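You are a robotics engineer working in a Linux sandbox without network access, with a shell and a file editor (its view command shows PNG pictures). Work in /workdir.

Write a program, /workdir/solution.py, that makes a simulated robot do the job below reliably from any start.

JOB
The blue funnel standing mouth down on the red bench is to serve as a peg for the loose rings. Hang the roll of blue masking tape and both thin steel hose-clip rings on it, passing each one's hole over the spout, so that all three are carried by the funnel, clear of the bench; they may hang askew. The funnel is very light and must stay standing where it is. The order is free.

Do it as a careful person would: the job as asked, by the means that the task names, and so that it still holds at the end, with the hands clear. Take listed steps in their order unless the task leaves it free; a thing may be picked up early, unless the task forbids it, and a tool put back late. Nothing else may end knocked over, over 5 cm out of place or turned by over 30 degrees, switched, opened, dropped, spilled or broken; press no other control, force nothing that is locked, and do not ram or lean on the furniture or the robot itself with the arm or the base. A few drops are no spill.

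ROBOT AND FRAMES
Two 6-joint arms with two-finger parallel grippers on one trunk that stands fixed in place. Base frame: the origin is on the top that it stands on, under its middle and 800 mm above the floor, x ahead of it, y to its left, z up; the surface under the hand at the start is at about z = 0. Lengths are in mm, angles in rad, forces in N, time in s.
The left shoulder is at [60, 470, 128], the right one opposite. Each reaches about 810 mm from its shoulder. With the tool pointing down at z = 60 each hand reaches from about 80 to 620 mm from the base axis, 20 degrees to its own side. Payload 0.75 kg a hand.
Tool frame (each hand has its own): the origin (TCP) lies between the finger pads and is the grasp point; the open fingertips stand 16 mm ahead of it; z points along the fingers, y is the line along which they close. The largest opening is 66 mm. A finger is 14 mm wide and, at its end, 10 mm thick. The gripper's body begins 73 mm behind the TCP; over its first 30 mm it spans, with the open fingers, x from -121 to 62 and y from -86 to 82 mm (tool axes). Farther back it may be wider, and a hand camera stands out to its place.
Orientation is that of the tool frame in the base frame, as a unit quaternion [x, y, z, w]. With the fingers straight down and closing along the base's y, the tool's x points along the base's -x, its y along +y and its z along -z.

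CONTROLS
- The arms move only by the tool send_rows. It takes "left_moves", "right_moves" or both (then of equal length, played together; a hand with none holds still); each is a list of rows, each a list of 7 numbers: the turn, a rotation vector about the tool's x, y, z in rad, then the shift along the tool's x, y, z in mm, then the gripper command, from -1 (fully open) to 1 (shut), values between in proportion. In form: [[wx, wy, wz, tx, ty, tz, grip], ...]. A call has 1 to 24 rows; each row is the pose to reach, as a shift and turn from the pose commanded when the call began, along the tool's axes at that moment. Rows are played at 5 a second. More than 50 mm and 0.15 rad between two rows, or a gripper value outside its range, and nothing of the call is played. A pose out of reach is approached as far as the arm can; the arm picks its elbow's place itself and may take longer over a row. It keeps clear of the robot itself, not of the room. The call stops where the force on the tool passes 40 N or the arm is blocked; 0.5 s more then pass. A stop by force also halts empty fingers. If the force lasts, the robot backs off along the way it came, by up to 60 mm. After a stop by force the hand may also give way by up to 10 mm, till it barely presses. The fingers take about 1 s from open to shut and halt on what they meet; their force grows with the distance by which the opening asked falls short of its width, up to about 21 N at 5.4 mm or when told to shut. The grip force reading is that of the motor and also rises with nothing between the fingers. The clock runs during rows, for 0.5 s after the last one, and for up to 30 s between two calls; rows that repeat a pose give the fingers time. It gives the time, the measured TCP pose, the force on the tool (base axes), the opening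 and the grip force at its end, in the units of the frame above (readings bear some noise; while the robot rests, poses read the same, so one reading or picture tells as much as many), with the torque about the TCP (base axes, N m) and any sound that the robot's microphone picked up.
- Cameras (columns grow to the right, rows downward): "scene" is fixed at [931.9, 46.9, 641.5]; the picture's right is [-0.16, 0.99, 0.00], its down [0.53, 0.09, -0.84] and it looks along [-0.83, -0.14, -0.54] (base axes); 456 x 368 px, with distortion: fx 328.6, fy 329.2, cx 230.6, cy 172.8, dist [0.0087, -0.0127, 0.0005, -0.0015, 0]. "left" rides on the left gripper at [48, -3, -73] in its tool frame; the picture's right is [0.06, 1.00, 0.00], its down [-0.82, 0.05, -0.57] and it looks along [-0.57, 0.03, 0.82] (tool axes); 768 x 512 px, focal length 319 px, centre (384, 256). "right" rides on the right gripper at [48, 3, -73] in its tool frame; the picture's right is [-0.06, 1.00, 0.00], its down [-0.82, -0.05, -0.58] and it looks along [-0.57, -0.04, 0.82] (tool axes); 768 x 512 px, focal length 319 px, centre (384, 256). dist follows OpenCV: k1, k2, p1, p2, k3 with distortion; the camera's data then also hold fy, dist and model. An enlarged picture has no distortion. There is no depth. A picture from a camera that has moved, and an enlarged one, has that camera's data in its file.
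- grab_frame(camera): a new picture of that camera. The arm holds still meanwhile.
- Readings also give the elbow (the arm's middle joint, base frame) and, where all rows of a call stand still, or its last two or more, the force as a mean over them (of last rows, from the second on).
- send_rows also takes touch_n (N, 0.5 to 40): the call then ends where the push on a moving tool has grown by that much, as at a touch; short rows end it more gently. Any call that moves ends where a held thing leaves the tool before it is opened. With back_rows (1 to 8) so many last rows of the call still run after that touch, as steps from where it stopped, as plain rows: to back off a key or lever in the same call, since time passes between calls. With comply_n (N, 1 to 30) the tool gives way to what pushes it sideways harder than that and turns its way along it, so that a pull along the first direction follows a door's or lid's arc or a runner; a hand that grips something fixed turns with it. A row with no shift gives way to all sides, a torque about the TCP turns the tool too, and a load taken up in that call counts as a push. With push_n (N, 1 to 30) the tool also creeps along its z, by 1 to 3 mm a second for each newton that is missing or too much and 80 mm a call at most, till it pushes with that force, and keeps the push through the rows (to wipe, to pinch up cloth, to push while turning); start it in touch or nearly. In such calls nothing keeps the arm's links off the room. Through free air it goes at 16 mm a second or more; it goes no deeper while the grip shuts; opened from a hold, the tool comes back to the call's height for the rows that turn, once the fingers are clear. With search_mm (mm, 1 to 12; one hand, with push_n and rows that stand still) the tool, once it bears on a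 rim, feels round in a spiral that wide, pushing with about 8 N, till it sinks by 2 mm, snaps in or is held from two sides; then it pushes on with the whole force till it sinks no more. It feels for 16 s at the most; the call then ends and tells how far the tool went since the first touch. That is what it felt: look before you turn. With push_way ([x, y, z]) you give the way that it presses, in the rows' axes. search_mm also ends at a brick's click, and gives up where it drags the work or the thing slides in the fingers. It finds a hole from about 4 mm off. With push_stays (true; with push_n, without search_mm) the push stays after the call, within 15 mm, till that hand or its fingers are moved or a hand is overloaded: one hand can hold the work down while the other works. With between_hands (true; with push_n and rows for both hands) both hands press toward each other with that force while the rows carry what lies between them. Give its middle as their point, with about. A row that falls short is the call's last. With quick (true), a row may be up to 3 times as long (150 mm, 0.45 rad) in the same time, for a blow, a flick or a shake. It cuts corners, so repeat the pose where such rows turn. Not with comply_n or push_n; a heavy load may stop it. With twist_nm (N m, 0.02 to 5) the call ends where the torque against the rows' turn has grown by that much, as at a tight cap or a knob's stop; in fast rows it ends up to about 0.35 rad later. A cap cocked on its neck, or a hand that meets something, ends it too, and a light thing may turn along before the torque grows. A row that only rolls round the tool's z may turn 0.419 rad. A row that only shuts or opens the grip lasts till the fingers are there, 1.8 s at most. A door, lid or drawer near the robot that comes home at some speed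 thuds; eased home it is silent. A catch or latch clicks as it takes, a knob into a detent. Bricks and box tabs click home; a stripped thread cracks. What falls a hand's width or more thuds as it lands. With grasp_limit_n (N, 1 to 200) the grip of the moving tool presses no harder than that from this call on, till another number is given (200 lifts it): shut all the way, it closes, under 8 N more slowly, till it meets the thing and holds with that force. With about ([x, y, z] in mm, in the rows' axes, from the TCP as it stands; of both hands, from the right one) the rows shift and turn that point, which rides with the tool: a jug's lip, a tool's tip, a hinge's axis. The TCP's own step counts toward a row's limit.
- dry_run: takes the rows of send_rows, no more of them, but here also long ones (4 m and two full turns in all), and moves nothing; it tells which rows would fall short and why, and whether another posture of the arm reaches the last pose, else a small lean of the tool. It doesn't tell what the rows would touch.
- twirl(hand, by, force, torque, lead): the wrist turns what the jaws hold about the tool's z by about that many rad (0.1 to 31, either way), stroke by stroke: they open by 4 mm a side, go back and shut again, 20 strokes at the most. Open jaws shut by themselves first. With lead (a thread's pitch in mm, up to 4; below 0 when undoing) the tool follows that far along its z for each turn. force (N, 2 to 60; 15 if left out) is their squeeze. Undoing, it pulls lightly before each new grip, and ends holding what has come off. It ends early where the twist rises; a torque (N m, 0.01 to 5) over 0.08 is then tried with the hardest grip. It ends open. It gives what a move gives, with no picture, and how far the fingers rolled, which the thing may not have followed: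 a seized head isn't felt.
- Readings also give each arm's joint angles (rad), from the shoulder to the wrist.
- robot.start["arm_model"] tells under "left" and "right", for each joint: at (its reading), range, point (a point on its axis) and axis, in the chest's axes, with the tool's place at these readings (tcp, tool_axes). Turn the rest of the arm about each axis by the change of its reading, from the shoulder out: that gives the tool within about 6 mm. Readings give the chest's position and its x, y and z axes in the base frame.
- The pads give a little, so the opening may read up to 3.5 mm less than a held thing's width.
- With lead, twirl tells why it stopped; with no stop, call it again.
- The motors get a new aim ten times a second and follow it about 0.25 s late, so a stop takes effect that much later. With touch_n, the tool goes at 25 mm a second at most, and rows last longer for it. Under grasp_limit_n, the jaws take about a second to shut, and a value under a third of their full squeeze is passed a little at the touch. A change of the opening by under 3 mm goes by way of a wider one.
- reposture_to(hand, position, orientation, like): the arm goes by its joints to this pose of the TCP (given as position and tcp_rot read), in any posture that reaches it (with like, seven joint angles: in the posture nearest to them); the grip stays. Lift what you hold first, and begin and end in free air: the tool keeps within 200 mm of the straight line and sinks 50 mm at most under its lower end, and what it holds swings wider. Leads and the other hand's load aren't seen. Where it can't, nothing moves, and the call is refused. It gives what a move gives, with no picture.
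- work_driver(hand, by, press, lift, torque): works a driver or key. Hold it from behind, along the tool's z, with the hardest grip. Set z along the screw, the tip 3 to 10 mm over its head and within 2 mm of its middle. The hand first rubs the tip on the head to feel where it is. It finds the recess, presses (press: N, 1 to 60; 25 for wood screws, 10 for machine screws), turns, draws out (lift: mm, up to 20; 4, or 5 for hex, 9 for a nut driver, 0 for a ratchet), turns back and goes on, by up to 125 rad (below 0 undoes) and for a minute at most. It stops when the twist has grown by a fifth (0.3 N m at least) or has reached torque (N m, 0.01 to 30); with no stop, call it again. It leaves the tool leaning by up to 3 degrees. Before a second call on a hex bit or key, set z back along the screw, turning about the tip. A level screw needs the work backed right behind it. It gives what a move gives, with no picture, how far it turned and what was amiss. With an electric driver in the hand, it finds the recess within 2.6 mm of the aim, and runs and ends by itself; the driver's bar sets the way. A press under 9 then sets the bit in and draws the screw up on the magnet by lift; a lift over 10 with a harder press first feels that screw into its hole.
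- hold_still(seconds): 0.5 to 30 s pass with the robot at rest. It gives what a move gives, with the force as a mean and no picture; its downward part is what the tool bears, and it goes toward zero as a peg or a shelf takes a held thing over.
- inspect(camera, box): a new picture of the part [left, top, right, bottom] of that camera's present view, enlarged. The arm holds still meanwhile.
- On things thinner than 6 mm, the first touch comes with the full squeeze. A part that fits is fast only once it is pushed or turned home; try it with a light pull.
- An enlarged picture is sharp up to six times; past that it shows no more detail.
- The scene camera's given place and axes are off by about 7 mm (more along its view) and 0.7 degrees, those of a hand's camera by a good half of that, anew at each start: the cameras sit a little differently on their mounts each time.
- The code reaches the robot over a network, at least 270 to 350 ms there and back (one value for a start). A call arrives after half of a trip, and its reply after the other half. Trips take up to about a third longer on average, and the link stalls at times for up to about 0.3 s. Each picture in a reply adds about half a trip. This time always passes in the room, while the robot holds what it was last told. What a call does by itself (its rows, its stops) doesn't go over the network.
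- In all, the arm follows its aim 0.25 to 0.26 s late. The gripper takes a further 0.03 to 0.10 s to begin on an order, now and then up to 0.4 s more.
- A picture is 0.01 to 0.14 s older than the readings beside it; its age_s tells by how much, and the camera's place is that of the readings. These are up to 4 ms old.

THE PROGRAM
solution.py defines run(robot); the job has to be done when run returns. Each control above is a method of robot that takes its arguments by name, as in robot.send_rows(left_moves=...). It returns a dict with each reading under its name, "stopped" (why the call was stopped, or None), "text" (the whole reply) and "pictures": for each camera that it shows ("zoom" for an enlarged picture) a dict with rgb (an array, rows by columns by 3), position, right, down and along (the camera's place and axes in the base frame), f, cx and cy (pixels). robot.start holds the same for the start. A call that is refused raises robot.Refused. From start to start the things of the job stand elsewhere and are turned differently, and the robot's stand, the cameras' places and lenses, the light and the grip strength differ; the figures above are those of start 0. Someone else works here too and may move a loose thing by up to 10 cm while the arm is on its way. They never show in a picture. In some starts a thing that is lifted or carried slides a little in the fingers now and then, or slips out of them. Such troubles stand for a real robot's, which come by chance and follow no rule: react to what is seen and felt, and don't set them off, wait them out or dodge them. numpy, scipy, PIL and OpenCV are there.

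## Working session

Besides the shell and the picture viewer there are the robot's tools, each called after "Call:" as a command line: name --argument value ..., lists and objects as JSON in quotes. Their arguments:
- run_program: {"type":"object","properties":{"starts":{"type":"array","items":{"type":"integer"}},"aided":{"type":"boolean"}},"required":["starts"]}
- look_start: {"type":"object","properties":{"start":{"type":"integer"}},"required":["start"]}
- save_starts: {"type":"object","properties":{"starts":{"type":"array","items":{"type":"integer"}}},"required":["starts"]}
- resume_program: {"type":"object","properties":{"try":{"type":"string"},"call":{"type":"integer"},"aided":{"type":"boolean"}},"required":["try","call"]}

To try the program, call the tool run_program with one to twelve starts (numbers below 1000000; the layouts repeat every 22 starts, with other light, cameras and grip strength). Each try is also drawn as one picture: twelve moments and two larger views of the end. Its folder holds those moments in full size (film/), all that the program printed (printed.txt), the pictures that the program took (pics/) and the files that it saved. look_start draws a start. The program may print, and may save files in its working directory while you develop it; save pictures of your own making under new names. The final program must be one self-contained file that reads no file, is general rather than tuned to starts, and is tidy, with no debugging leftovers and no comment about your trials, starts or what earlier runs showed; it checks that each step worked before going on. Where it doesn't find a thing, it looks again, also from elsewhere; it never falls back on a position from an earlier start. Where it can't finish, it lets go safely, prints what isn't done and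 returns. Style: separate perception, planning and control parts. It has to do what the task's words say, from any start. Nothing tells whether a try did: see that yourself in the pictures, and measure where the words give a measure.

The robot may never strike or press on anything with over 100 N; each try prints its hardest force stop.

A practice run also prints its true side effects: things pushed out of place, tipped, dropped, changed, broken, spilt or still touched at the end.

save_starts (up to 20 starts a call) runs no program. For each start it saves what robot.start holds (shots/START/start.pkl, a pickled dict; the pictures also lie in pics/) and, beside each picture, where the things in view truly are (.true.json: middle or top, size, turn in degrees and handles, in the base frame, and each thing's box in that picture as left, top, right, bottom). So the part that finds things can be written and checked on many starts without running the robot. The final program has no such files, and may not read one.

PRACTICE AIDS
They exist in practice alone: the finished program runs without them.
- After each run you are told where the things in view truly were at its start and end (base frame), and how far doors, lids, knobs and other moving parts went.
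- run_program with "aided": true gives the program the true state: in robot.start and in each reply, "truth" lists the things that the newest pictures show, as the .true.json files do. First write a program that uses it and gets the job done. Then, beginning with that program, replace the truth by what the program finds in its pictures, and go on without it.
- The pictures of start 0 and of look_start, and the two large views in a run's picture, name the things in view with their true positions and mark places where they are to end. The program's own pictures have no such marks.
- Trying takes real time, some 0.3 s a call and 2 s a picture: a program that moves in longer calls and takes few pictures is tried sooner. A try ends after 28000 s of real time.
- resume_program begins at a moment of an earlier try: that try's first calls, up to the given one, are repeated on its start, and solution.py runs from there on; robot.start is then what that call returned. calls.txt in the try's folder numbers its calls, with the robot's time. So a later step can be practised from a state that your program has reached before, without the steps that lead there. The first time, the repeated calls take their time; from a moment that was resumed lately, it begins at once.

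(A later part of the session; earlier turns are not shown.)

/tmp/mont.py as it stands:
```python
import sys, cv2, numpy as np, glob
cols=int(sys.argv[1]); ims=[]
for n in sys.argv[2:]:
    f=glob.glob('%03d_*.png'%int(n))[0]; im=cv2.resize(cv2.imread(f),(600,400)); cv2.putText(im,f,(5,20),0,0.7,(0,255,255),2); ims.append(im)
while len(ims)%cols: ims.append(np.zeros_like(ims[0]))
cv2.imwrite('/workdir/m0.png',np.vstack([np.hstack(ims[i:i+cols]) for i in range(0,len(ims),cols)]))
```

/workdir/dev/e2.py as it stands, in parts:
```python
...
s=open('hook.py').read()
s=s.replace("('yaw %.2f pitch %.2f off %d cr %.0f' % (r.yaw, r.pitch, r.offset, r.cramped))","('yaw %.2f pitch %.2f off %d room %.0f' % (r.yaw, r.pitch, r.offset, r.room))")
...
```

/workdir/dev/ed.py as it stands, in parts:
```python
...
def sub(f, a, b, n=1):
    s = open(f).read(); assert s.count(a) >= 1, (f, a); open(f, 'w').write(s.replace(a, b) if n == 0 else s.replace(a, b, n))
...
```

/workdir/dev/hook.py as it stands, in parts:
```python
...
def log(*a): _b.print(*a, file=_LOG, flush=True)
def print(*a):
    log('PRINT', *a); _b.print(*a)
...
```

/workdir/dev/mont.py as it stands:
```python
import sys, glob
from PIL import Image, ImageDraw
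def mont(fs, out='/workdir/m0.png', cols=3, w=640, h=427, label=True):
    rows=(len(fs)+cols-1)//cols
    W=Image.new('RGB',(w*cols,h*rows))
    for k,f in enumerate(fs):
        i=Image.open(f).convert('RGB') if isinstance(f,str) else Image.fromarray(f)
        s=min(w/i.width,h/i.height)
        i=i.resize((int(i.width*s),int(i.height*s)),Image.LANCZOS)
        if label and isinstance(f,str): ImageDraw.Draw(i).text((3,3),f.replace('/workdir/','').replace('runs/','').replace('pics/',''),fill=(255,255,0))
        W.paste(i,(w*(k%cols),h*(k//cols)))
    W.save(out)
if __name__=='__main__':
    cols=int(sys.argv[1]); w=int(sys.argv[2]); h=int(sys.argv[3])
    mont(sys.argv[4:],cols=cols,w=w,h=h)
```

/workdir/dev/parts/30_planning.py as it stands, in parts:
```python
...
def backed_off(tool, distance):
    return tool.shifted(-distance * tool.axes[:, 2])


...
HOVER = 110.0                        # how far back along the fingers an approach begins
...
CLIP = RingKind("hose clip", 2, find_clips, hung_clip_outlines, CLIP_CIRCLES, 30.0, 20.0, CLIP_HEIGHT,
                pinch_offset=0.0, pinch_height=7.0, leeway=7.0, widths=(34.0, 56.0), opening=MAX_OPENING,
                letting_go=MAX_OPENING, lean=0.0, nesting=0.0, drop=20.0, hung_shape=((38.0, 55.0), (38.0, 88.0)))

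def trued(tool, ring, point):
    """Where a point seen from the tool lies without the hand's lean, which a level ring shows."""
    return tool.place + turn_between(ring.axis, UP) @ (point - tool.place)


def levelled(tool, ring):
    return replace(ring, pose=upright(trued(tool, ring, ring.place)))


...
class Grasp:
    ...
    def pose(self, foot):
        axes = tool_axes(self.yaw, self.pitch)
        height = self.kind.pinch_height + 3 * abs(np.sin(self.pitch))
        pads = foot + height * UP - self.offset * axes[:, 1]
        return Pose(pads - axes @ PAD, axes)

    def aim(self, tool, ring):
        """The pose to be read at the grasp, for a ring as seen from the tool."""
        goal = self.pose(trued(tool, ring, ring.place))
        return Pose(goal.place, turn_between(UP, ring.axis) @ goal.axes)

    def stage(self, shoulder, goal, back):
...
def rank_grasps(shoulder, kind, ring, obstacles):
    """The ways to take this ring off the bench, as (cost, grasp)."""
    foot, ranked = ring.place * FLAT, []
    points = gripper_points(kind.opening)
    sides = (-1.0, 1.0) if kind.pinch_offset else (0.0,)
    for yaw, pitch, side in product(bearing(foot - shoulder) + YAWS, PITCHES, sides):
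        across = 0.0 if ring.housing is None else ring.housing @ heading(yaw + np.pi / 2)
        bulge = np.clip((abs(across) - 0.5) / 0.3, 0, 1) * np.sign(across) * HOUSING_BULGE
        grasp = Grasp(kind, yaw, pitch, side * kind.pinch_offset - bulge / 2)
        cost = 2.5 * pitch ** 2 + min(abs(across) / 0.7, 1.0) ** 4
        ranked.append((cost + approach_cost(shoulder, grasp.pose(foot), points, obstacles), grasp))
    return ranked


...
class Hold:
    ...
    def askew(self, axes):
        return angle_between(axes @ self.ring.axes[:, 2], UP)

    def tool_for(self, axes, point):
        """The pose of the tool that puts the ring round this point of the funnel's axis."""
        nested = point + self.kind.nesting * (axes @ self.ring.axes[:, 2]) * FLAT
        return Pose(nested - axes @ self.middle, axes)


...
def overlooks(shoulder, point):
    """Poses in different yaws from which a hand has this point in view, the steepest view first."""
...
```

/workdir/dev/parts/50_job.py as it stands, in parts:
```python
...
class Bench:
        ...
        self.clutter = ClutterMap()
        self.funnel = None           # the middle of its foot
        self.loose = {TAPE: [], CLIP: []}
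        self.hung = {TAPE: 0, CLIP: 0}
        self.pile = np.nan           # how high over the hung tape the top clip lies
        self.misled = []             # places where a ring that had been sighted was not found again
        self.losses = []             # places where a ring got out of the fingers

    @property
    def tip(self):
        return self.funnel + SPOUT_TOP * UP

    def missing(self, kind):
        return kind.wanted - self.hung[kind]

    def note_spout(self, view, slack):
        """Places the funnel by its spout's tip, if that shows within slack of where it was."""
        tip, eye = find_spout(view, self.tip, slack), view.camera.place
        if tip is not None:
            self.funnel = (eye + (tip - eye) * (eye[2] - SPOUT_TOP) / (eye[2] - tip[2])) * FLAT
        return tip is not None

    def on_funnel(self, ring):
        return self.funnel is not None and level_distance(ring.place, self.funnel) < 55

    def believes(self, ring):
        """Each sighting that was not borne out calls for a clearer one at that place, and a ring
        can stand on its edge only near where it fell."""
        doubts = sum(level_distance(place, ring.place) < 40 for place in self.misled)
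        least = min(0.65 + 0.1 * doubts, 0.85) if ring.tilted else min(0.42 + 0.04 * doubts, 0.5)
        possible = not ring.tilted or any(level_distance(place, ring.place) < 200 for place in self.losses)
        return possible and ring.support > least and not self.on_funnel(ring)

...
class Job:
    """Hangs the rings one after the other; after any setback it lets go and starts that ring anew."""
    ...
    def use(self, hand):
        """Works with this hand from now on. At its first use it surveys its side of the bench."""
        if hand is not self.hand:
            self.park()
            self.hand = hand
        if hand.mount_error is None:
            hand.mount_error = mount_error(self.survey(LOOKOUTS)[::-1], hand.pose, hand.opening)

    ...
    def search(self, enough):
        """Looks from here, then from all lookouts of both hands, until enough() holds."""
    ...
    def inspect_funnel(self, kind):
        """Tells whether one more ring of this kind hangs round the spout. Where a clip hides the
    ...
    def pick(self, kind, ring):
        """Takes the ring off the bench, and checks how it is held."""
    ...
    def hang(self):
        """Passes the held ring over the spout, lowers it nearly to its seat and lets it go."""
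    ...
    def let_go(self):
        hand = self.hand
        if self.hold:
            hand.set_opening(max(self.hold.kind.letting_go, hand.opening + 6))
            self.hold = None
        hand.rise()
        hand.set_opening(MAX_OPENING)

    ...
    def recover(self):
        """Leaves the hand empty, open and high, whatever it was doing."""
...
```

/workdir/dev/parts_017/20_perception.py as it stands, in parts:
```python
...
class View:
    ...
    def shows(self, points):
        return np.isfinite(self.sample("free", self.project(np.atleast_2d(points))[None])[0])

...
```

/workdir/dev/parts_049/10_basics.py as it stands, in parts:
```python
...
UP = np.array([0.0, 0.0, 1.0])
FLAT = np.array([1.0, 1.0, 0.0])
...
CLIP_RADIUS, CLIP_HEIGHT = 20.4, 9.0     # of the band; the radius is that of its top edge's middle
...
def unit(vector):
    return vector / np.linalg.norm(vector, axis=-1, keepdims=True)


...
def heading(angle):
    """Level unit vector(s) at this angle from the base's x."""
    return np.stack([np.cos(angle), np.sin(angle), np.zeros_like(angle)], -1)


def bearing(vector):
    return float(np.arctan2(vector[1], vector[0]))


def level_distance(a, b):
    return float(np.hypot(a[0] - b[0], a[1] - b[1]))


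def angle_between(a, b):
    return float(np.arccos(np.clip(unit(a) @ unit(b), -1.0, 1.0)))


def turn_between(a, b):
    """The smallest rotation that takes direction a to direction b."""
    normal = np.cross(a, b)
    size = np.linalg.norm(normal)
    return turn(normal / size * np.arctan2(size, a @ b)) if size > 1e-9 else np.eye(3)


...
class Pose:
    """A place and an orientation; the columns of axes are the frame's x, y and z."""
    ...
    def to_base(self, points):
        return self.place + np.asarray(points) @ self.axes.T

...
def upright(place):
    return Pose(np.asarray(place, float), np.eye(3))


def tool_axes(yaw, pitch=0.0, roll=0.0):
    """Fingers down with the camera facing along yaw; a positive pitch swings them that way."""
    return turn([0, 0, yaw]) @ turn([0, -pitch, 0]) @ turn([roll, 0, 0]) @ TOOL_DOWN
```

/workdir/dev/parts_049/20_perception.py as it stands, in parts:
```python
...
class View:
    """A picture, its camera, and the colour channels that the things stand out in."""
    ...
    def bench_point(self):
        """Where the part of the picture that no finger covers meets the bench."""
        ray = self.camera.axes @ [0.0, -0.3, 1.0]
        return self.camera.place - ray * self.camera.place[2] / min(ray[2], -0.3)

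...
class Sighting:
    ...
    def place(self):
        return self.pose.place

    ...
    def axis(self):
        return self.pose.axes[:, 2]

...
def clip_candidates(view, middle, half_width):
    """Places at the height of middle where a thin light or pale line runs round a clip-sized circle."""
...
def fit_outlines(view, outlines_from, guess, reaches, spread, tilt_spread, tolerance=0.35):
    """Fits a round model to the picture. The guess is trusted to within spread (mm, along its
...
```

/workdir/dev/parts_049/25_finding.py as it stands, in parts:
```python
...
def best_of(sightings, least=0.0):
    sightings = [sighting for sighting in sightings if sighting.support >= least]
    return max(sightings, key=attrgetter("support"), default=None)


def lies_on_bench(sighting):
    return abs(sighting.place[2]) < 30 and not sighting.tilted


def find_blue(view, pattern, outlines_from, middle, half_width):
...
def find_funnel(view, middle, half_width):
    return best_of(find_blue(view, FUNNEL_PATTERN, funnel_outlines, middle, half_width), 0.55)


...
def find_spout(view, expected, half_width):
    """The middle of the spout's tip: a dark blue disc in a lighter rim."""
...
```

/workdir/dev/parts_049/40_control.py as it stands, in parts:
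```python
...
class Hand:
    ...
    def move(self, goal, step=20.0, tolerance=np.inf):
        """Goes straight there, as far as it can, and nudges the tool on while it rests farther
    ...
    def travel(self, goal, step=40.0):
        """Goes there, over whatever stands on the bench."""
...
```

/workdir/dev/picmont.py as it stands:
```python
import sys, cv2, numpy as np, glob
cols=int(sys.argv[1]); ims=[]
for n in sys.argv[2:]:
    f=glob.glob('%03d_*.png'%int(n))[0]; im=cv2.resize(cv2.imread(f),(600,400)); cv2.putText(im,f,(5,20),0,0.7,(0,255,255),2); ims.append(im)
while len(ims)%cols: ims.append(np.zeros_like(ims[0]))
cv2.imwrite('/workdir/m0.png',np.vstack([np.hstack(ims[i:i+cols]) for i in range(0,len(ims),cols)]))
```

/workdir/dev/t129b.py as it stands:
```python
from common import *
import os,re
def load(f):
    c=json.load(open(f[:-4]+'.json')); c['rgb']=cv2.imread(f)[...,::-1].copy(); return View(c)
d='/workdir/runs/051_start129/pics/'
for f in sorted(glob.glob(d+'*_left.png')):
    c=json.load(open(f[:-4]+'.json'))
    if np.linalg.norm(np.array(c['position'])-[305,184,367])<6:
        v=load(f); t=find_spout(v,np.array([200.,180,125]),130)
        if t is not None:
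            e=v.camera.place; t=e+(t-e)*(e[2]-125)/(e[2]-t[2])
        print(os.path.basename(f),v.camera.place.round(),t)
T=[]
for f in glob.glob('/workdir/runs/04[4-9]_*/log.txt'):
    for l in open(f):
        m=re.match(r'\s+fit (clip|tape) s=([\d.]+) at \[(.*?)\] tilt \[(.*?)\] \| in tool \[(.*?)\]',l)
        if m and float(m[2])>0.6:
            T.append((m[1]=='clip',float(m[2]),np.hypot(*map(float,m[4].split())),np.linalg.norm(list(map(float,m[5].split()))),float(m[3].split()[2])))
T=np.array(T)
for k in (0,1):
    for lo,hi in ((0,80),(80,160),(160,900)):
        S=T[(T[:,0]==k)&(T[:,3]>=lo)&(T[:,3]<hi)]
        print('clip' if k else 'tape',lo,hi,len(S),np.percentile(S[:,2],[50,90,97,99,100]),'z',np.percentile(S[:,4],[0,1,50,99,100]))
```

```bash
cd /workdir/dev; sed -i "s/print(os.path.basename(f),e.round(),t)/print(os.path.basename(f),v.camera.place.round(),t)/; s/np.array(\[190.,150,125\])/np.array([200.,180,125])/" t129b.py; python3 t129b.py
```

```text
189_left.png [306. 183. 366.] None
215_left.png [304. 184. 367.] None
242_left.png [305. 185. 367.] None
267_left.png [304. 184. 368.] None
294_left.png [305. 184. 366.] None
320_left.png [304. 184. 367.] None
345_left.png [303. 184. 367.] None
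390_left.png [304. 184. 368.] None
414_left.png [304. 184. 367.] None
438_left.png [305. 183. 365.] None
462_left.png [305. 185. 366.] None
487_left.png [304. 184. 368.] None
512_left.png [304. 184. 368.] None
537_left.png [304. 184. 369.] None
562_left.png [304. 184. 367.] None
586_left.png [304. 184. 369.] None
610_left.png [304. 185. 369.] None
tape 0 80 40 [2.95 4.08 4.29 4.37 4.4 ] z [-3.9  -3.43  0.35  3.14  3.3 ]
tape 80 160 120 [2.71 4.46 4.7  4.92 5.38] z [-4.5  -3.64  1.    4.84  5.2 ]
tape 160 900 156 [2.6  4.61 5.74 6.49 6.8 ] z [-13.8  -12.47   4.65  14.66  15.5 ]
clip 0 80 299 [2.82 4.97 6.2  6.49 8.38] z [-4.   -3.6   1.9  10.41 12.2 ]
clip 80 160 208 [ 3.22  5.3   6.83  7.12 10.08] z [-3.9  -2.55  2.6  13.09 15.4 ]
clip 160 900 304 [3.23 5.47 6.23 6.91 7.5 ] z [-15.1  -12.69   4.4   20.08  29.7 ]
```

```bash
cd /workdir/dev; cat > t129c.py <<'E'
from common import *
import os,re
def load(f):
    c=json.load(open(f[:-4]+'.json')); c['rgb']=cv2.imread(f)[...,::-1].copy(); return View(c)
d='/workdir/runs/051_start129/pics/'
F=None
for f in sorted(glob.glob(d+'*_left.png'))[:7]:
    v=load(f); s=find_funnel(v,v.bench_point(),300)
    if s: F=s.place; print(os.path.basename(f),v.camera.place.round(),s.place)
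for f in sorted(glob.glob(d+'*_left.png')):
    c=json.load(open(f[:-4]+'.json'))
    if np.linalg.norm(np.array(c['position'])-[112,217,347])<6:
        v=load(f); t=find_spout(v,F*FLAT+125*UP,60)
        if t is not None:
            e=v.camera.place; t=e+(t-e)*(e[2]-125)/(e[2]-t[2])
        print(os.path.basename(f),v.camera.place.round(),t)
E
python3 t129c.py; tail -2 ../runs/051_start129/calls.txt
```

```text
009_left.png [ 83. 256. 316.] [163.47  69.23   5.07]
012_left.png [112. 215. 348.] [171.3   71.05   8.95]
015_left.png [172. 142. 349.] [178.87  72.01   8.49]
012_left.png [112. 215. 348.] [175.46  69.53 125.  ]
178_left.png [112. 217. 348.] [186.84  74.36 125.  ]
205_left.png [112. 216. 347.] [186.84  74.26 125.  ]
231_left.png [112. 217. 348.] [186.31  74.72 125.  ]
257_left.png [112. 216. 347.] [186.7   74.48 125.  ]
283_left.png [112. 216. 347.] [186.36  74.74 125.  ]
309_left.png [112. 217. 347.] [186.63  74.3  125.  ]
336_left.png [112. 216. 347.] [186.56  74.54 125.  ]
360_left.png [112. 216. 348.] [186.59  74.69 125.  ]
382_left.png [112. 216. 348.] [186.73  74.34 125.  ]
405_left.png [112. 215. 349.] [186.92  74.28 125.  ]
428_left.png [112. 216. 348.] [186.73  74.8  125.  ]
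453_left.png [111. 216. 348.] [186.8   74.24 125.  ]
477_left.png [112. 215. 348.] [186.73  74.12 125.  ]
502_left.png [112. 216. 348.] [186.6   74.85 125.  ]
527_left.png [111. 215. 348.] [186.81  74.35 125.  ]
553_left.png [112. 215. 347.] [186.98  74.34 125.  ]
577_left.png [112. 216. 347.] [186.81  74.31 125.  ]
601_left.png [112. 216. 348.] [186.6   75.15 125.  ]
558 1648.0 s send_rows
559 1649.5 s send_rows
```

```bash
cd /workdir/dev; cat > t129d.py <<'E'
from common import *
import os,re
def load(f):
    c=json.load(open(f[:-4]+'.json')); c['rgb']=cv2.imread(f)[...,::-1].copy(); return View(c)
d='/workdir/runs/051_start129/pics/'
for n in (22,44,48,55,64,84,85,110,113,122,126,129,132,154,157,162,169,170):
    f=glob.glob(d+'%03d_*.png'%n)[0]
    v=load(f); t=find_spout(v,np.array([185,72,125.]),45)
    print(os.path.basename(f),v.camera.place.round(),t)
E
python3 t129d.py; cd /workdir/runs/051_start129/pics; python3 /workdir/dev/picmont.py 3 44 48 55 64 126 132 157 162 169
```

```text
022_left.png [174. 251. 210.] None
044_left.png [183.  83. 267.] [183.57  79.79 125.18]
048_zoom.png [186.  85. 241.] [183.49  80.11 123.31]
055_zoom.png [138. 145. 184.] None
064_zoom.png [171. 111. 297.] [191.51  81.91 128.77]
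084_right.png [191. -65. 289.] [195.18  87.85 111.08]
085_zoom.png [191. -64. 289.] None
110_right.png [174. -21. 252.] [199.96  84.25 118.62]
113_zoom.png [182.  -4. 226.] [201.57  83.19 122.12]
122_zoom.png [175.  -7. 266.] [199.16  79.79 123.56]
126_zoom.png [182. 112. 296.] [191.68  82.03 122.88]
129_zoom.png [188.  75. 298.] [192.46  86.45 126.18]
132_zoom.png [208.  76. 298.] [196.24  79.75 127.53]
154_left.png [164. 108. 272.] [192.59  80.19 124.43]
157_zoom.png [173.  99. 236.] [192.72  82.14 127.38]
162_zoom.png [174. 102. 208.] [192.72  83.04 128.27]
169_zoom.png [179. 114. 292.] [191.36  82.14 127.51]
170_left.png [178. 115. 292.] [191.67  81.4  122.4 ]
```

View /workdir/m0.png

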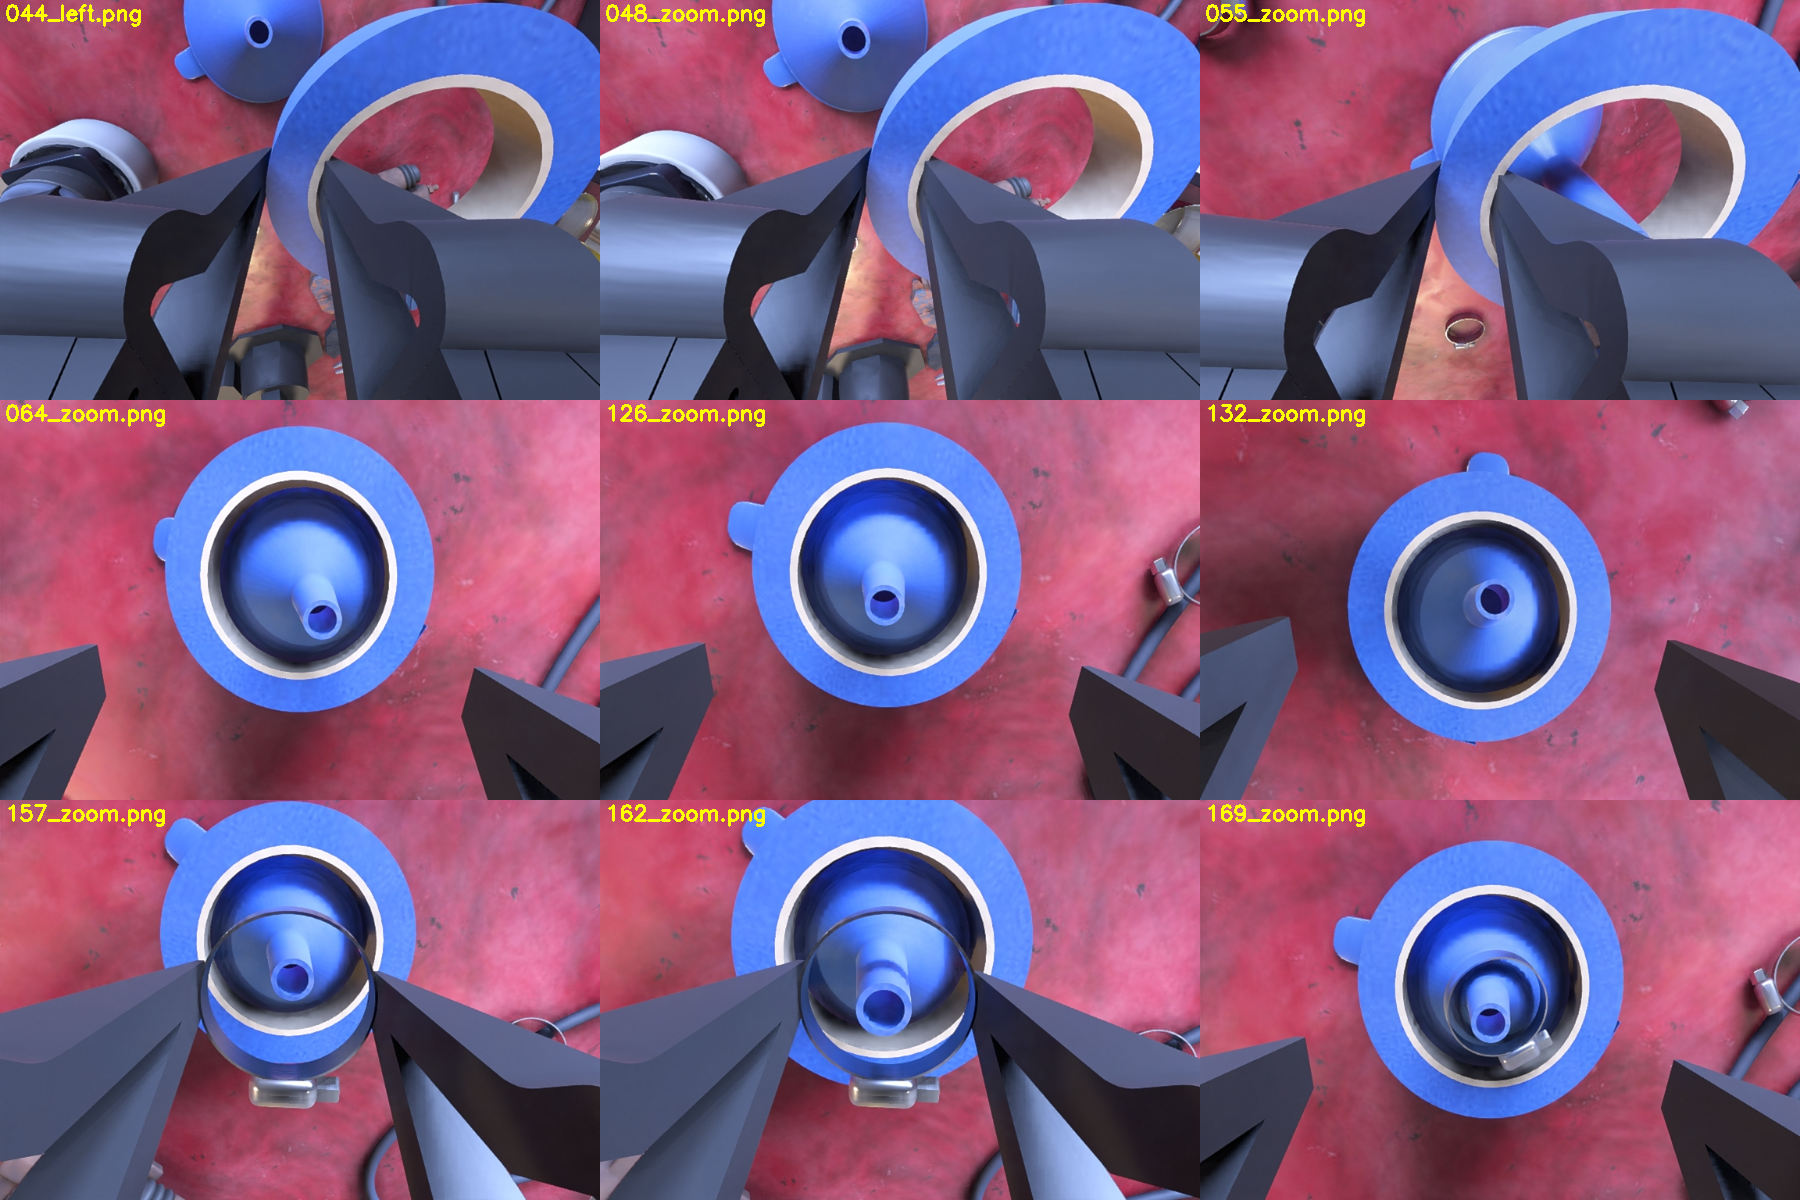

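```bash
cd /workdir/dev; cp -r parts parts_051; cat > /tmp/e.py <<'E'
from ed import *
sub(P,'''    @property
    def tilted(self):
        """Whether it leans more than the hand's own error can make it seem to."""
        return angle_between(self.axis, UP) > 0.25
''','''    @property
    def tilt(self):
        return angle_between(self.axis, UP)

    @property
    def leaning(self):
        """Whether it is tilted more than the hand's own error can make it seem to be."""
        return self.tilt > 0.17

    @property
    def standing(self):
        return self.tilt > 0.7
''')
sub(F,'''def lies_on_bench(sighting):
    return abs(sighting.place[2]) < 30 and not sighting.tilted
''','''def lies_on_bench(sighting):
    """One that lies askew, as it does across a lead, has to show clearly."""
    return abs(sighting.place[2]) < 30 and not sighting.standing and (sighting.tilt < 0.25 or sighting.support > 0.55)
''')
sub(L,'''def trued(tool, ring, point):
    """Where a point seen from the tool lies without the hand's lean, which a level ring shows."""
    return tool.place + turn_between(ring.axis, UP) @ (point - tool.place)


def levelled(tool, ring):
    return replace(ring, pose=upright(trued(tool, ring, ring.place)))
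''','''def hand_lean(ring):
    """The turn that the hand's own error gives to what it sees; only a level ring shows it."""
    return np.eye(3) if ring.leaning else turn_between(UP, ring.axis)


def trued(tool, ring, point):
    """Where a point seen from the tool lies without the hand's lean."""
    return tool.place + (point - tool.place) @ hand_lean(ring)


def levelled(tool, ring):
    return replace(ring, pose=Pose(trued(tool, ring, ring.place), hand_lean(ring).T @ ring.pose.axes))
''')
sub(L,'''        goal = self.pose(trued(tool, ring, ring.place))
        return Pose(goal.place, turn_between(UP, ring.axis) @ goal.axes)
''','''        rise = self.kind.pinch_height * UP
        goal = self.pose(trued(tool, ring, ring.pose.to_base(rise)) - rise)
        return Pose(goal.place, hand_lean(ring) @ goal.axes)
''')
sub(L,'''    """The ways to take this ring off the bench, as (cost, grasp)."""
    foot, ranked = ring.place * FLAT, []
''','''    """The ways to take this ring off the bench, as (cost, grasp). One that leans is best
    taken across its slope, with the fingers along its axis."""
    foot, slope, ranked = ring.place * FLAT, ring.axis * ring.leaning, []
''')
sub(L,'''        cost = 2.5 * pitch ** 2 + min(abs(across) / 0.7, 1.0) ** 4
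''','''        cost = (2.5 * (pitch + slope @ heading(yaw)) ** 2 + 60 * (slope @ heading(yaw + np.pi / 2)) ** 2
                + min(abs(across) / 0.7, 1.0) ** 4)
''')
sub(J,'ring.tilted','ring.standing',0)
E
PYTHONPATH=. python3 /tmp/e.py; grep -n "tilted" parts/*.py; grep -n "standing" parts/50_job.py; awk 'length>120' parts/*.py
cat > tfp.py <<'E'
# false leaning sightings in stored whole pictures
from common import *
import os,sys
def load(f):
    c=json.load(open(f[:-4]+'.json')); c['rgb']=cv2.imread(f)[...,::-1].copy(); return View(c)
fs=[f for d in sys.argv[1:] for f in sorted(glob.glob('/workdir/runs/%s/pics/*_left.png'%d)+glob.glob('/workdir/runs/%s/pics/*_right.png'%d))]
n=0
for f in fs:
    v=load(f)
    if v.camera.place[2]<290: continue
    n+=1
    for place in clip_candidates(v,v.bench_point(),260):
        top = place + CLIP_HEIGHT * UP
        fits=[fit_outlines(v, clip_outlines, upright(place + depth * unit(top - v.camera.place)), (3, 2, 1, 1), (30, 30, 12), 0.06) for depth in (0,-12,12)]
        b=best_of([x for x in fits if abs(x.place[2])<30 and not x.standing])
        if b and b.leaning and b.support>0.42: print(f[14:],'s%.2f %s tilt %.2f'%(b.support,b.place.round(),b.tilt),flush=True)
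print(n)
E
(timeout 500 python3 tfp.py '050_*' > /tmp/fp1.txt &  timeout 500 python3 tfp.py '051_start12[1-8]' '051_start13?' > /tmp/fp2.txt; wait); cat /tmp/fp1.txt /tmp/fp2.txt
```

```text
parts/20_perception.py:116:        """Whether it is tilted more than the hand's own error can make it seem to be."""
45:        least = min(0.65 + 0.1 * doubts, 0.85) if ring.standing else min(0.42 + 0.04 * doubts, 0.5)
46:        possible = not ring.standing or any(level_distance(place, ring.place) < 200 for place in self.losses)
95:        find = find_standing_clips if ring.standing else kind.find
148:        new = kind is CLIP and bool(self.bench.losses) and (CLIP, find_standing_clips) not in self.finders
150:            self.finders.append((CLIP, find_standing_clips))
179:            raise Setback("the funnel is not seen standing")
302:            raise Setback("there is no way to tip the standing clip over")
450:        if ring.standing:
050_start118/pics/139_right.png s0.58 [211.  91.  29.] tilt 0.27
146
051_start123/pics/006_left.png s0.44 [384. 478.  14.] tilt 0.24
051_start125/pics/116_right.png s0.49 [177. 107.  23.] tilt 0.22
051_start130/pics/153_left.png s0.44 [208.  62.  14.] tilt 0.33
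051_start131/pics/101_right.png s0.49 [ 715. -128.    6.] tilt 0.19
133
```

```bash
cd /workdir/dev; cat > /tmp/h.py <<'E'
import sys; sys.path.insert(0,'/workdir/dev')
from common import *
def load(f):
    c=json.load(open(f[:-4]+'.json')); c['rgb']=cv2.imread(f)[...,::-1].copy(); return View(c)
v=load('/workdir/runs/051_start129/pics/184_left.png')
for u in [(314,499),(352,442),(397,403),(448,381),(493,390)]:
    r=v.camera.axes@np.r_[(np.array(u)-v.middle)/v.focal,1]; print(v.camera.place+r*(8-v.camera.place[2])/r[2]+[8,18,0])
E
python3 /tmp/h.py; cat build.sh; ls *.py | tr '\n' ' '
```

```text
[344.26  48.83   8.  ]
[332.22 125.53   8.  ]
[339.3  189.06   8.  ]
[363.44 241.5    8.  ]
[406.03 264.84   8.  ]
#!/bin/sh
cd /workdir/dev
if [ "$1" = final ]; then cat parts/*.py > ../solution.py; else cat parts/*.py hook.py $1 > ../solution.py; fi
python3 -m py_compile ../solution.py
common.py e1.py e2.py e3.py e4.py e5.py e6.py ed.py ev.py exp_base.py exp_side.py heldnew.py holds.py hook.py lib0.py mi.py mm.py mont.py pfit.py picmont.py show.py summ.py t1.py t10.py t11.py t12.py t129.py t129b.py t129c.py t129d.py t13.py t14.py t15.py t2.py t20.py t21.py t22.py t23.py t24.py t25.py t26.py t27.py t28.py t29.py t2b.py t3.py t30.py t31.py t32.py t33.py t34.py t35.py t36.py t37.py t38.py t39.py t4.py t40.py t41.py t42.py t43.py t44.py t45.py t46.py t47.py t48.py t49.py t5.py t5b.py t6.py t7.py t8.py t9.py tfp.py tilt.py unused.py v1.py v2.py v3.py v4.py v5.py x_byfunnel.py x_chord.py x_guard.py x_guard2.py x_hook.py x_lag.py x_resumed.py x_stand.py x_stand5.py x_stand6.py x_stand71.py 
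```

```bash
cd /workdir/dev; cat > x_lean.py <<'E'

# ---- development test: lay a clip across the lead again and again, and take it from there ----
_HOSE = np.array([[339., 80, 0], [332, 125, 0], [339, 189, 0], [363, 241, 0]])
def _lay_on_hose(self, rng):
    hand, hold = self.hand, self.hold
    s = rng.uniform(0, 3); i = int(s); spot = _HOSE[i] + (s - i) * (_HOSE[i + 1] - _HOSE[i])
    spot = spot + [rng.uniform(-14, 14), 0, 0]
    yaw = bearing(spot - hand.shoulder) + rng.uniform(-1.3, 1.3)
    axes = min((tool_axes(yaw, p) for p in np.linspace(-0.4, 0.4, 9)), key=hold.askew)
    rest = hold.tool_for(axes, spot + 19 * UP)
    log('LAY at', spot)
    hand.travel(backed_off(rest, HOVER), step=30)
    hand.move(backed_off(rest, 30), step=15)
    hand.move(rest, step=10)
    self.let_go()
    self.bench.losses.append(spot)
    self.failed.clear()
    hand.travel(overlooks(hand.shoulder, spot + 100 * UP)[0])
    return spot
def _run_test(self):
    bench = self.bench
    rng = np.random.default_rng(int(abs(self.hand.lens.camera.place).sum() * 1000 + self.hand.lens.colours.sum()) % 100000)
    self.use(self.hand)
    self.search(lambda: bench.funnel is not None and bench.loose[CLIP])
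    spot = np.array([340., 160, 0]); laid = 0
    for _ in range(9):
        try:
            near = lambda: [r for r in bench.loose[CLIP] if level_distance(r.place, spot) < (90 if laid else 900)]
            if not self.search(near): log('ROUND lost'); break
            ring = min(near(), key=lambda r: level_distance(r.place, spot))
            log('ROUND pick', ring.place, 'tilt %.2f' % ring.tilt)
            self.pick(CLIP, ring)
            log('ROUND held bite %.1f askew %.2f' % (self.hold.bite, self.hold.askew(tool_axes(0))))
            if laid == 4:
                self.hang(); log('ROUND hung', self.inspect_funnel(CLIP)); break
            spot = _lay_on_hose(self, rng); laid += 1
        except Setback as setback:
            log('ROUND setback', setback); print(setback); self.recover()
Job.run = _run_test
E
./build.sh x_lean.py
```

```text
(no output)
```

Call:
run_program --starts '[19,41,63,85]' --aided true

```text
start 19: the program ran to its end; ended at 364 s after 148 calls; force stops 0; side effects: none; picture: runs/052_start19/film.png
truly, at the start (base frame, mm): masking tape middle [254.0, 253.0, 13.0], turned 153.0 degrees; funnel middle [177.0, 81.0, 63.0], turned -169.0 degrees; hose clip middle [107.0, -120.0, 6.0], turned -21.0 degrees; hose clip middle [44.0, 185.0, 6.0], turned 68.0 degrees; C-clamp screw middle [278.0, -477.0, 13.0], turned to 0.0 degrees (shut 0.0, open 16920.0); tin of brake grease middle [515.0, -430.0, 15.0], turned -80.0 degrees; pink shop rag middle [404.0, -605.0, 14.0]; caliper guide pin middle [435.0, -329.0, 7.0], turned -99.0 degrees; measuring jug middle [605.0, -525.0, 73.0], turned -20.0 degrees; C-clamp foot middle [274.0, -371.0, 13.0], slid to 0.0 (shut 0.0, open 118.0); blue C-clamp middle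 [307.0, -318.0, 13.0], turned -88.0 degrees; lid middle [650.0, -385.0, 216.0], turned -82.0 degrees; black worn brake pad middle [195.0, -480.0, 5.0], turned -97.0 degrees; brake fluid bottle middle [650.0, -385.0, 112.0], turned -82.0 degrees; old dirty brake caliper right sleeve middle [285.0, 379.0, 35.0], slid to 0.0 (shut 0.0, open 58.0); old dirty brake caliper bleed screw middle [333.0, 402.0, 39.0], turned to 0.0 degrees (shut 0.0, open 90.0)
truly, at the end (base frame, mm): masking tape middle [254.0, 253.0, 13.0], turned 153.0 degrees; funnel middle [177.0, 81.0, 63.0], turned -169.0 degrees; hose clip middle [107.0, -120.0, 6.0], turned -21.0 degrees; hose clip middle [195.0, 76.0, 66.0], turned 40.0 degrees; C-clamp screw middle [278.0, -477.0, 13.0], turned to 0.0 degrees (shut 0.0, open 16920.0); tin of brake grease middle [515.0, -430.0, 15.0], turned -80.0 degrees; pink shop rag middle [404.0, -605.0, 14.0]; caliper guide pin middle [435.0, -329.0, 7.0], turned -99.0 degrees; measuring jug middle [605.0, -525.0, 73.0], turned -20.0 degrees; C-clamp foot middle [274.0, -371.0, 13.0], slid to 0.0 (shut 0.0, open 118.0); blue C-clamp middle [307.0, -318.0, 13.0], turned -88.0 degrees; lid middle [650.0, -385.0, 216.0], turned -82.0 degrees; black worn brake pad middle [195.0, -480.0, 5.0], turned -97.0 degrees; brake fluid bottle middle [650.0, -385.0, 112.0], turned -82.0 degrees; old rusty brake caliper piston middle [273.0, -134.0, 37.0], slid to 8.4 (shut 0.0, open 16.0); old rusty brake caliper bleed screw middle [342.0, -103.0, 39.0], turned to 0.0 degrees (shut 0.0, open 90.0)
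truly, parts that move: C-clamp screw turns from 0 (shut) to 16920 (open) degrees: 0 at the start, 0 to 0 on the way, 0 at the end; C-clamp foot slides from 0 (shut) to 118 (open) mm: 0 at the start, 0 to 0 on the way, 0 at the end; old dirty brake caliper right sleeve slides from 0 (shut) to 58 (open) mm: 0 at the start, 0 to 0 on the way, 0 at the end; old dirty brake caliper bleed screw turns from 0 (shut) to 90 (open) degrees: 0 at the start, 0 to 0 on the way, 0 at the end; old dirty brake caliper piston slides from 0 (shut) to 16 (open) mm: 8.4 at the start, 8.4 to 8.4 on the way, 8.4 at the end; old dirty brake caliper left sleeve slides from 0 (shut) to 58 (open) mm: 0 at the start, 0 to 0 on the way, 0 at the end; vernier slider slides from 0 (shut) to 150 (open) mm: 30 at the start, 30 to 30 on the way, 30 at the end; old rusty brake caliper left sleeve slides from 0 (shut) to 58 (open) mm: 0 at the start, 0 to 0 on the way, 0 at the end

start 41: the program ran to its end; ended at 407 s after 166 calls; force stops 0; side effects: none; picture: runs/052_start41/film.png
truly, at the start (base frame, mm): masking tape middle [254.0, 253.0, 13.0], turned 153.0 degrees; funnel middle [177.0, 81.0, 63.0], turned -169.0 degrees; hose clip middle [107.0, -120.0, 6.0], turned -21.0 degrees; hose clip middle [44.0, 185.0, 6.0], turned 68.0 degrees; C-clamp screw middle [278.0, -477.0, 13.0], turned to 0.0 degrees (shut 0.0, open 16920.0); tin of brake grease middle [515.0, -430.0, 15.0], turned -80.0 degrees; pink shop rag middle [404.0, -605.0, 14.0]; caliper guide pin middle [435.0, -329.0, 7.0], turned -99.0 degrees; measuring jug middle [605.0, -525.0, 73.0], turned -20.0 degrees; C-clamp foot middle [274.0, -371.0, 13.0], slid to 0.0 (shut 0.0, open 118.0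); blue C-clamp middle [307.0, -318.0, 13.0], turned -88.0 degrees; lid middle [650.0, -385.0, 216.0], turned -82.0 degrees; old dirty brake caliper bleed screw middle [333.0, 402.0, 39.0], turned to 0.0 degrees (shut 0.0, open 90.0); old dirty brake caliper right sleeve middle [285.0, 379.0, 35.0], slid to 0.0 (shut 0.0, open 58.0); black worn brake pad middle [195.0, -480.0, 5.0], turned -97.0 degrees; old dirty brake caliper piston middle [263.0, 429.0, 37.0], slid to 8.4 (shut 0.0, open 16.0)
truly, at the end (base frame, mm): masking tape middle [254.0, 253.0, 13.0], turned 153.0 degrees; funnel middle [177.0, 81.0, 63.0], turned -169.0 degrees; hose clip middle [107.0, -120.0, 6.0], turned -21.0 degrees; hose clip middle [197.0, 85.0, 66.0], turned 94.0 degrees; C-clamp screw middle [278.0, -477.0, 13.0], turned to 0.0 degrees (shut 0.0, open 16920.0); tin of brake grease middle [515.0, -430.0, 15.0], turned -80.0 degrees; pink shop rag middle [404.0, -605.0, 14.0]; caliper guide pin middle [435.0, -329.0, 7.0], turned -99.0 degrees; measuring jug middle [605.0, -525.0, 73.0], turned -20.0 degrees; C-clamp foot middle [274.0, -371.0, 13.0], slid to 0.0 (shut 0.0, open 118.0); blue C-clamp middle [307.0, -318.0, 13.0], turned -88.0 degrees; lid middle [650.0, -385.0, 216.0], turned -82.0 degrees; old rusty brake caliper piston middle [273.0, -134.0, 37.0], slid to 8.4 (shut 0.0, open 16.0); black worn brake pad middle [195.0, -480.0, 5.0], turned -97.0 degrees; old rusty brake caliper bleed screw middle [342.0, -103.0, 39.0], turned to 0.0 degrees (shut 0.0, open 90.0); old rusty brake caliper middle [274.0, -134.0, 36.0], turned -83.0 degrees
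truly, parts that move: C-clamp screw turns from 0 (shut) to 16920 (open) degrees: 0 at the start, 0 to 0 on the way, 0 at the end; C-clamp foot slides from 0 (shut) to 118 (open) mm: 0 at the start, 0 to 0 on the way, 0 at the end; old dirty brake caliper bleed screw turns from 0 (shut) to 90 (open) degrees: 0 at the start, 0 to 0 on the way, 0 at the end; old dirty brake caliper right sleeve slides from 0 (shut) to 58 (open) mm: 0 at the start, 0 to 0 on the way, 0 at the end; old dirty brake caliper piston slides from 0 (shut) to 16 (open) mm: 8.4 at the start, 8.4 to 8.4 on the way, 8.4 at the end; old dirty brake caliper left sleeve slides from 0 (shut) to 58 (open) mm: 0 at the start, 0 to 0 on the way, 0 at the end; vernier slider slides from 0 (shut) to 150 (open) mm: 30 at the start, 30 to 30 on the way, 30 at the end; old rusty brake caliper left sleeve slides from 0 (shut) to 58 (open) mm: 0 at the start, 0 to 0 on the way, 0 at the end
the hose clip is not where it was

start 63: the program ran to its end; ended at 583 s after 242 calls; force stops 0; side effects: none; picture: runs/052_start63/film.png
truly, at the start (base frame, mm): masking tape middle [254.0, 253.0, 13.0], turned 153.0 degrees; funnel middle [177.0, 81.0, 63.0], turned -169.0 degrees; hose clip middle [107.0, -120.0, 6.0], turned -21.0 degrees; hose clip middle [44.0, 185.0, 6.0], turned 68.0 degrees; spray button middle [441.0, 523.0, 214.0], slid to -0.0 (shut 0.0, open 3.0); C-clamp screw middle [278.0, -477.0, 13.0], turned to 0.0 degrees (shut 0.0, open 16920.0); tin of brake grease middle [515.0, -430.0, 15.0], turned -80.0 degrees; pink shop rag middle [404.0, -605.0, 14.0]; caliper guide pin middle [435.0, -329.0, 7.0], turned -99.0 degrees; measuring jug middle [605.0, -525.0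, 73.0], turned -20.0 degrees; C-clamp foot middle [274.0, -371.0, 13.0], slid to 0.0 (shut 0.0, open 118.0); blue C-clamp middle [307.0, -318.0, 13.0], turned -88.0 degrees; brake cleaner can middle [441.0, 523.0, 103.0], turned -160.0 degrees; lid middle [650.0, -385.0, 216.0], turned -82.0 degrees; black worn brake pad middle [195.0, -480.0, 5.0], turned -97.0 degrees; brake fluid bottle middle [650.0, -385.0, 112.0], turned -82.0 degrees
truly, at the end (base frame, mm): masking tape middle [254.0, 253.0, 13.0], turned 153.0 degrees; funnel middle [177.0, 81.0, 63.0], turned -169.0 degrees; hose clip middle [-69.0, -201.0, 24.0], turned -63.0 degrees; hose clip middle [334.0, 93.0, 11.0], turned 125.0 degrees; old rusty brake caliper left sleeve middle [293.0, -82.0, 35.0], slid to 0.0 (shut 0.0, open 58.0); old rusty brake caliper bleed screw middle [342.0, -103.0, 39.0], turned to 0.0 degrees (shut 0.0, open 90.0); red clamp lead middle [490.0, 184.0, -9.0]; black charger clamp middle [497.0, 246.0, 12.0], turned 57.0 degrees; old rusty brake caliper piston middle [273.0, -134.0, 37.0], slid to 8.4 (shut 0.0, open 16.0); car battery middle [585.0, -15.0, 96.0], turned -90.0 degrees; black clamp lever middle [520.0, 229.0, 12.0], turned to -0.0 degrees (shut 0.0, open 24.0); old rusty brake caliper middle [274.0, -134.0, 36.0], turned -83.0 degrees; C-clamp foot middle [274.0, -371.0, 13.0], slid to 0.0 (shut 0.0, open 118.0); blue C-clamp middle [307.0, -318.0, 13.0], turned -88.0 degrees; C-clamp screw middle [278.0, -477.0, 13.0], turned to 0.0 degrees (shut 0.0, open 16920.0); old rusty brake caliper right sleeve middle [305.0, -179.0, 35.0], slid to 0.0 (shut 0.0, open 58.0)
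truly, parts that move: spray button slides from 0 (shut) to 3 (open) mm: -0 at the start, -0 to -0 on the way, -0 at the end; C-clamp screw turns from 0 (shut) to 16920 (open) degrees: 0 at the start, 0 to 0 on the way, 0 at the end; C-clamp foot slides from 0 (shut) to 118 (open) mm: 0 at the start, 0 to 0 on the way, 0 at the end; old dirty brake caliper piston slides from 0 (shut) to 16 (open) mm: 8.4 at the start, 8.4 to 8.4 on the way, 8.4 at the end; old dirty brake caliper right sleeve slides from 0 (shut) to 58 (open) mm: 0 at the start, 0 to 0 on the way, 0 at the end; old dirty brake caliper bleed screw turns from 0 (shut) to 90 (open) degrees: 0 at the start, 0 to 0 on the way, 0 at the end; old dirty brake caliper left sleeve slides from 0 (shut) to 58 (open) mm: 0 at the start, 0 to 0 on the way, 0 at the end; vernier slider slides from 0 (shut) to 150 (open) mm: 30 at the start, 30 to 30 on the way, 30 at the end
the hose clip is not where it was
stopped in row 16 (right hand): the held thing left the tool
the hose clip is not in the fingers
the hose clip is not in the fingers
the hose clip is not in the fingers

start 85: the program ran to its end; ended at 371 s after 155 calls; force stops 0; side effects: none; picture: runs/052_start85/film.png
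truly, at the start (base frame, mm): masking tape middle [254.0, 253.0, 13.0], turned 153.0 degrees; funnel middle [177.0, 81.0, 63.0], turned -169.0 degrees; hose clip middle [107.0, -120.0, 6.0], turned -21.0 degrees; hose clip middle [44.0, 185.0, 6.0], turned 68.0 degrees; C-clamp screw middle [278.0, -477.0, 13.0], turned to 0.0 degrees (shut 0.0, open 16920.0); tin of brake grease middle [515.0, -430.0, 15.0], turned -80.0 degrees; pink shop rag middle [404.0, -605.0, 14.0]; caliper guide pin middle [435.0, -329.0, 7.0], turned -99.0 degrees; measuring jug middle [605.0, -525.0, 73.0], turned -20.0 degrees; C-clamp foot middle [274.0, -371.0, 13.0], slid to 0.0 (shut 0.0, open 118.0); blue C-clamp middle [307.0, -318.0, 13.0], turned -88.0 degrees; lid middle [650.0, -385.0, 216.0], turned -82.0 degrees; black worn brake pad middle [195.0, -480.0, 5.0], turned -97.0 degrees; brake fluid bottle middle [650.0, -385.0, 112.0], turned -82.0 degrees; old dirty brake caliper right sleeve middle [285.0, 379.0, 35.0], slid to 0.0 (shut 0.0, open 58.0); old dirty brake caliper bleed screw middle [333.0, 402.0, 39.0], turned to 0.0 degrees (shut 0.0, open 90.0)
truly, at the end (base frame, mm): masking tape middle [254.0, 253.0, 13.0], turned 153.0 degrees; funnel middle [177.0, 81.0, 63.0], turned -169.0 degrees; hose clip middle [107.0, -120.0, 6.0], turned -21.0 degrees; hose clip middle [190.0, 74.0, 65.0], turned 28.0 degrees; C-clamp screw middle [278.0, -477.0, 13.0], turned to 0.0 degrees (shut 0.0, open 16920.0); tin of brake grease middle [515.0, -430.0, 15.0], turned -80.0 degrees; pink shop rag middle [404.0, -605.0, 14.0]; caliper guide pin middle [435.0, -329.0, 7.0], turned -99.0 degrees; measuring jug middle [605.0, -525.0, 73.0], turned -20.0 degrees; C-clamp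 foot middle [274.0, -371.0, 13.0], slid to 0.0 (shut 0.0, open 118.0); blue C-clamp middle [307.0, -318.0, 13.0], turned -88.0 degrees; lid middle [650.0, -385.0, 216.0], turned -82.0 degrees; black worn brake pad middle [195.0, -480.0, 5.0], turned -97.0 degrees; brake fluid bottle middle [650.0, -385.0, 112.0], turned -82.0 degrees; old rusty brake caliper piston middle [273.0, -134.0, 37.0], slid to 8.4 (shut 0.0, open 16.0); old rusty brake caliper bleed screw middle [342.0, -103.0, 39.0], turned to 0.0 degrees (shut 0.0, open 90.0)
truly, parts that move: C-clamp screw turns from 0 (shut) to 16920 (open) degrees: 0 at the start, 0 to 0 on the way, 0 at the end; C-clamp foot slides from 0 (shut) to 118 (open) mm: 0 at the start, 0 to 0 on the way, 0 at the end; old dirty brake caliper right sleeve slides from 0 (shut) to 58 (open) mm: 0 at the start, 0 to 0 on the way, 0 at the end; old dirty brake caliper bleed screw turns from 0 (shut) to 90 (open) degrees: 0 at the start, 0 to 0 on the way, 0 at the end; old dirty brake caliper piston slides from 0 (shut) to 16 (open) mm: 8.4 at the start, 8.4 to 8.4 on the way, 8.4 at the end; old dirty brake caliper left sleeve slides from 0 (shut) to 58 (open) mm: 0 at the start, 0 to 0 on the way, 0 at the end; vernier slider slides from 0 (shut) to 150 (open) mm: 30 at the start, 30 to 30 on the way, 30 at the end; old rusty brake caliper piston slides from 0 (shut) to 16 (open) mm: 8.4 at the start, 8.4 to 8.4 on the way, 8.4 at the end
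```

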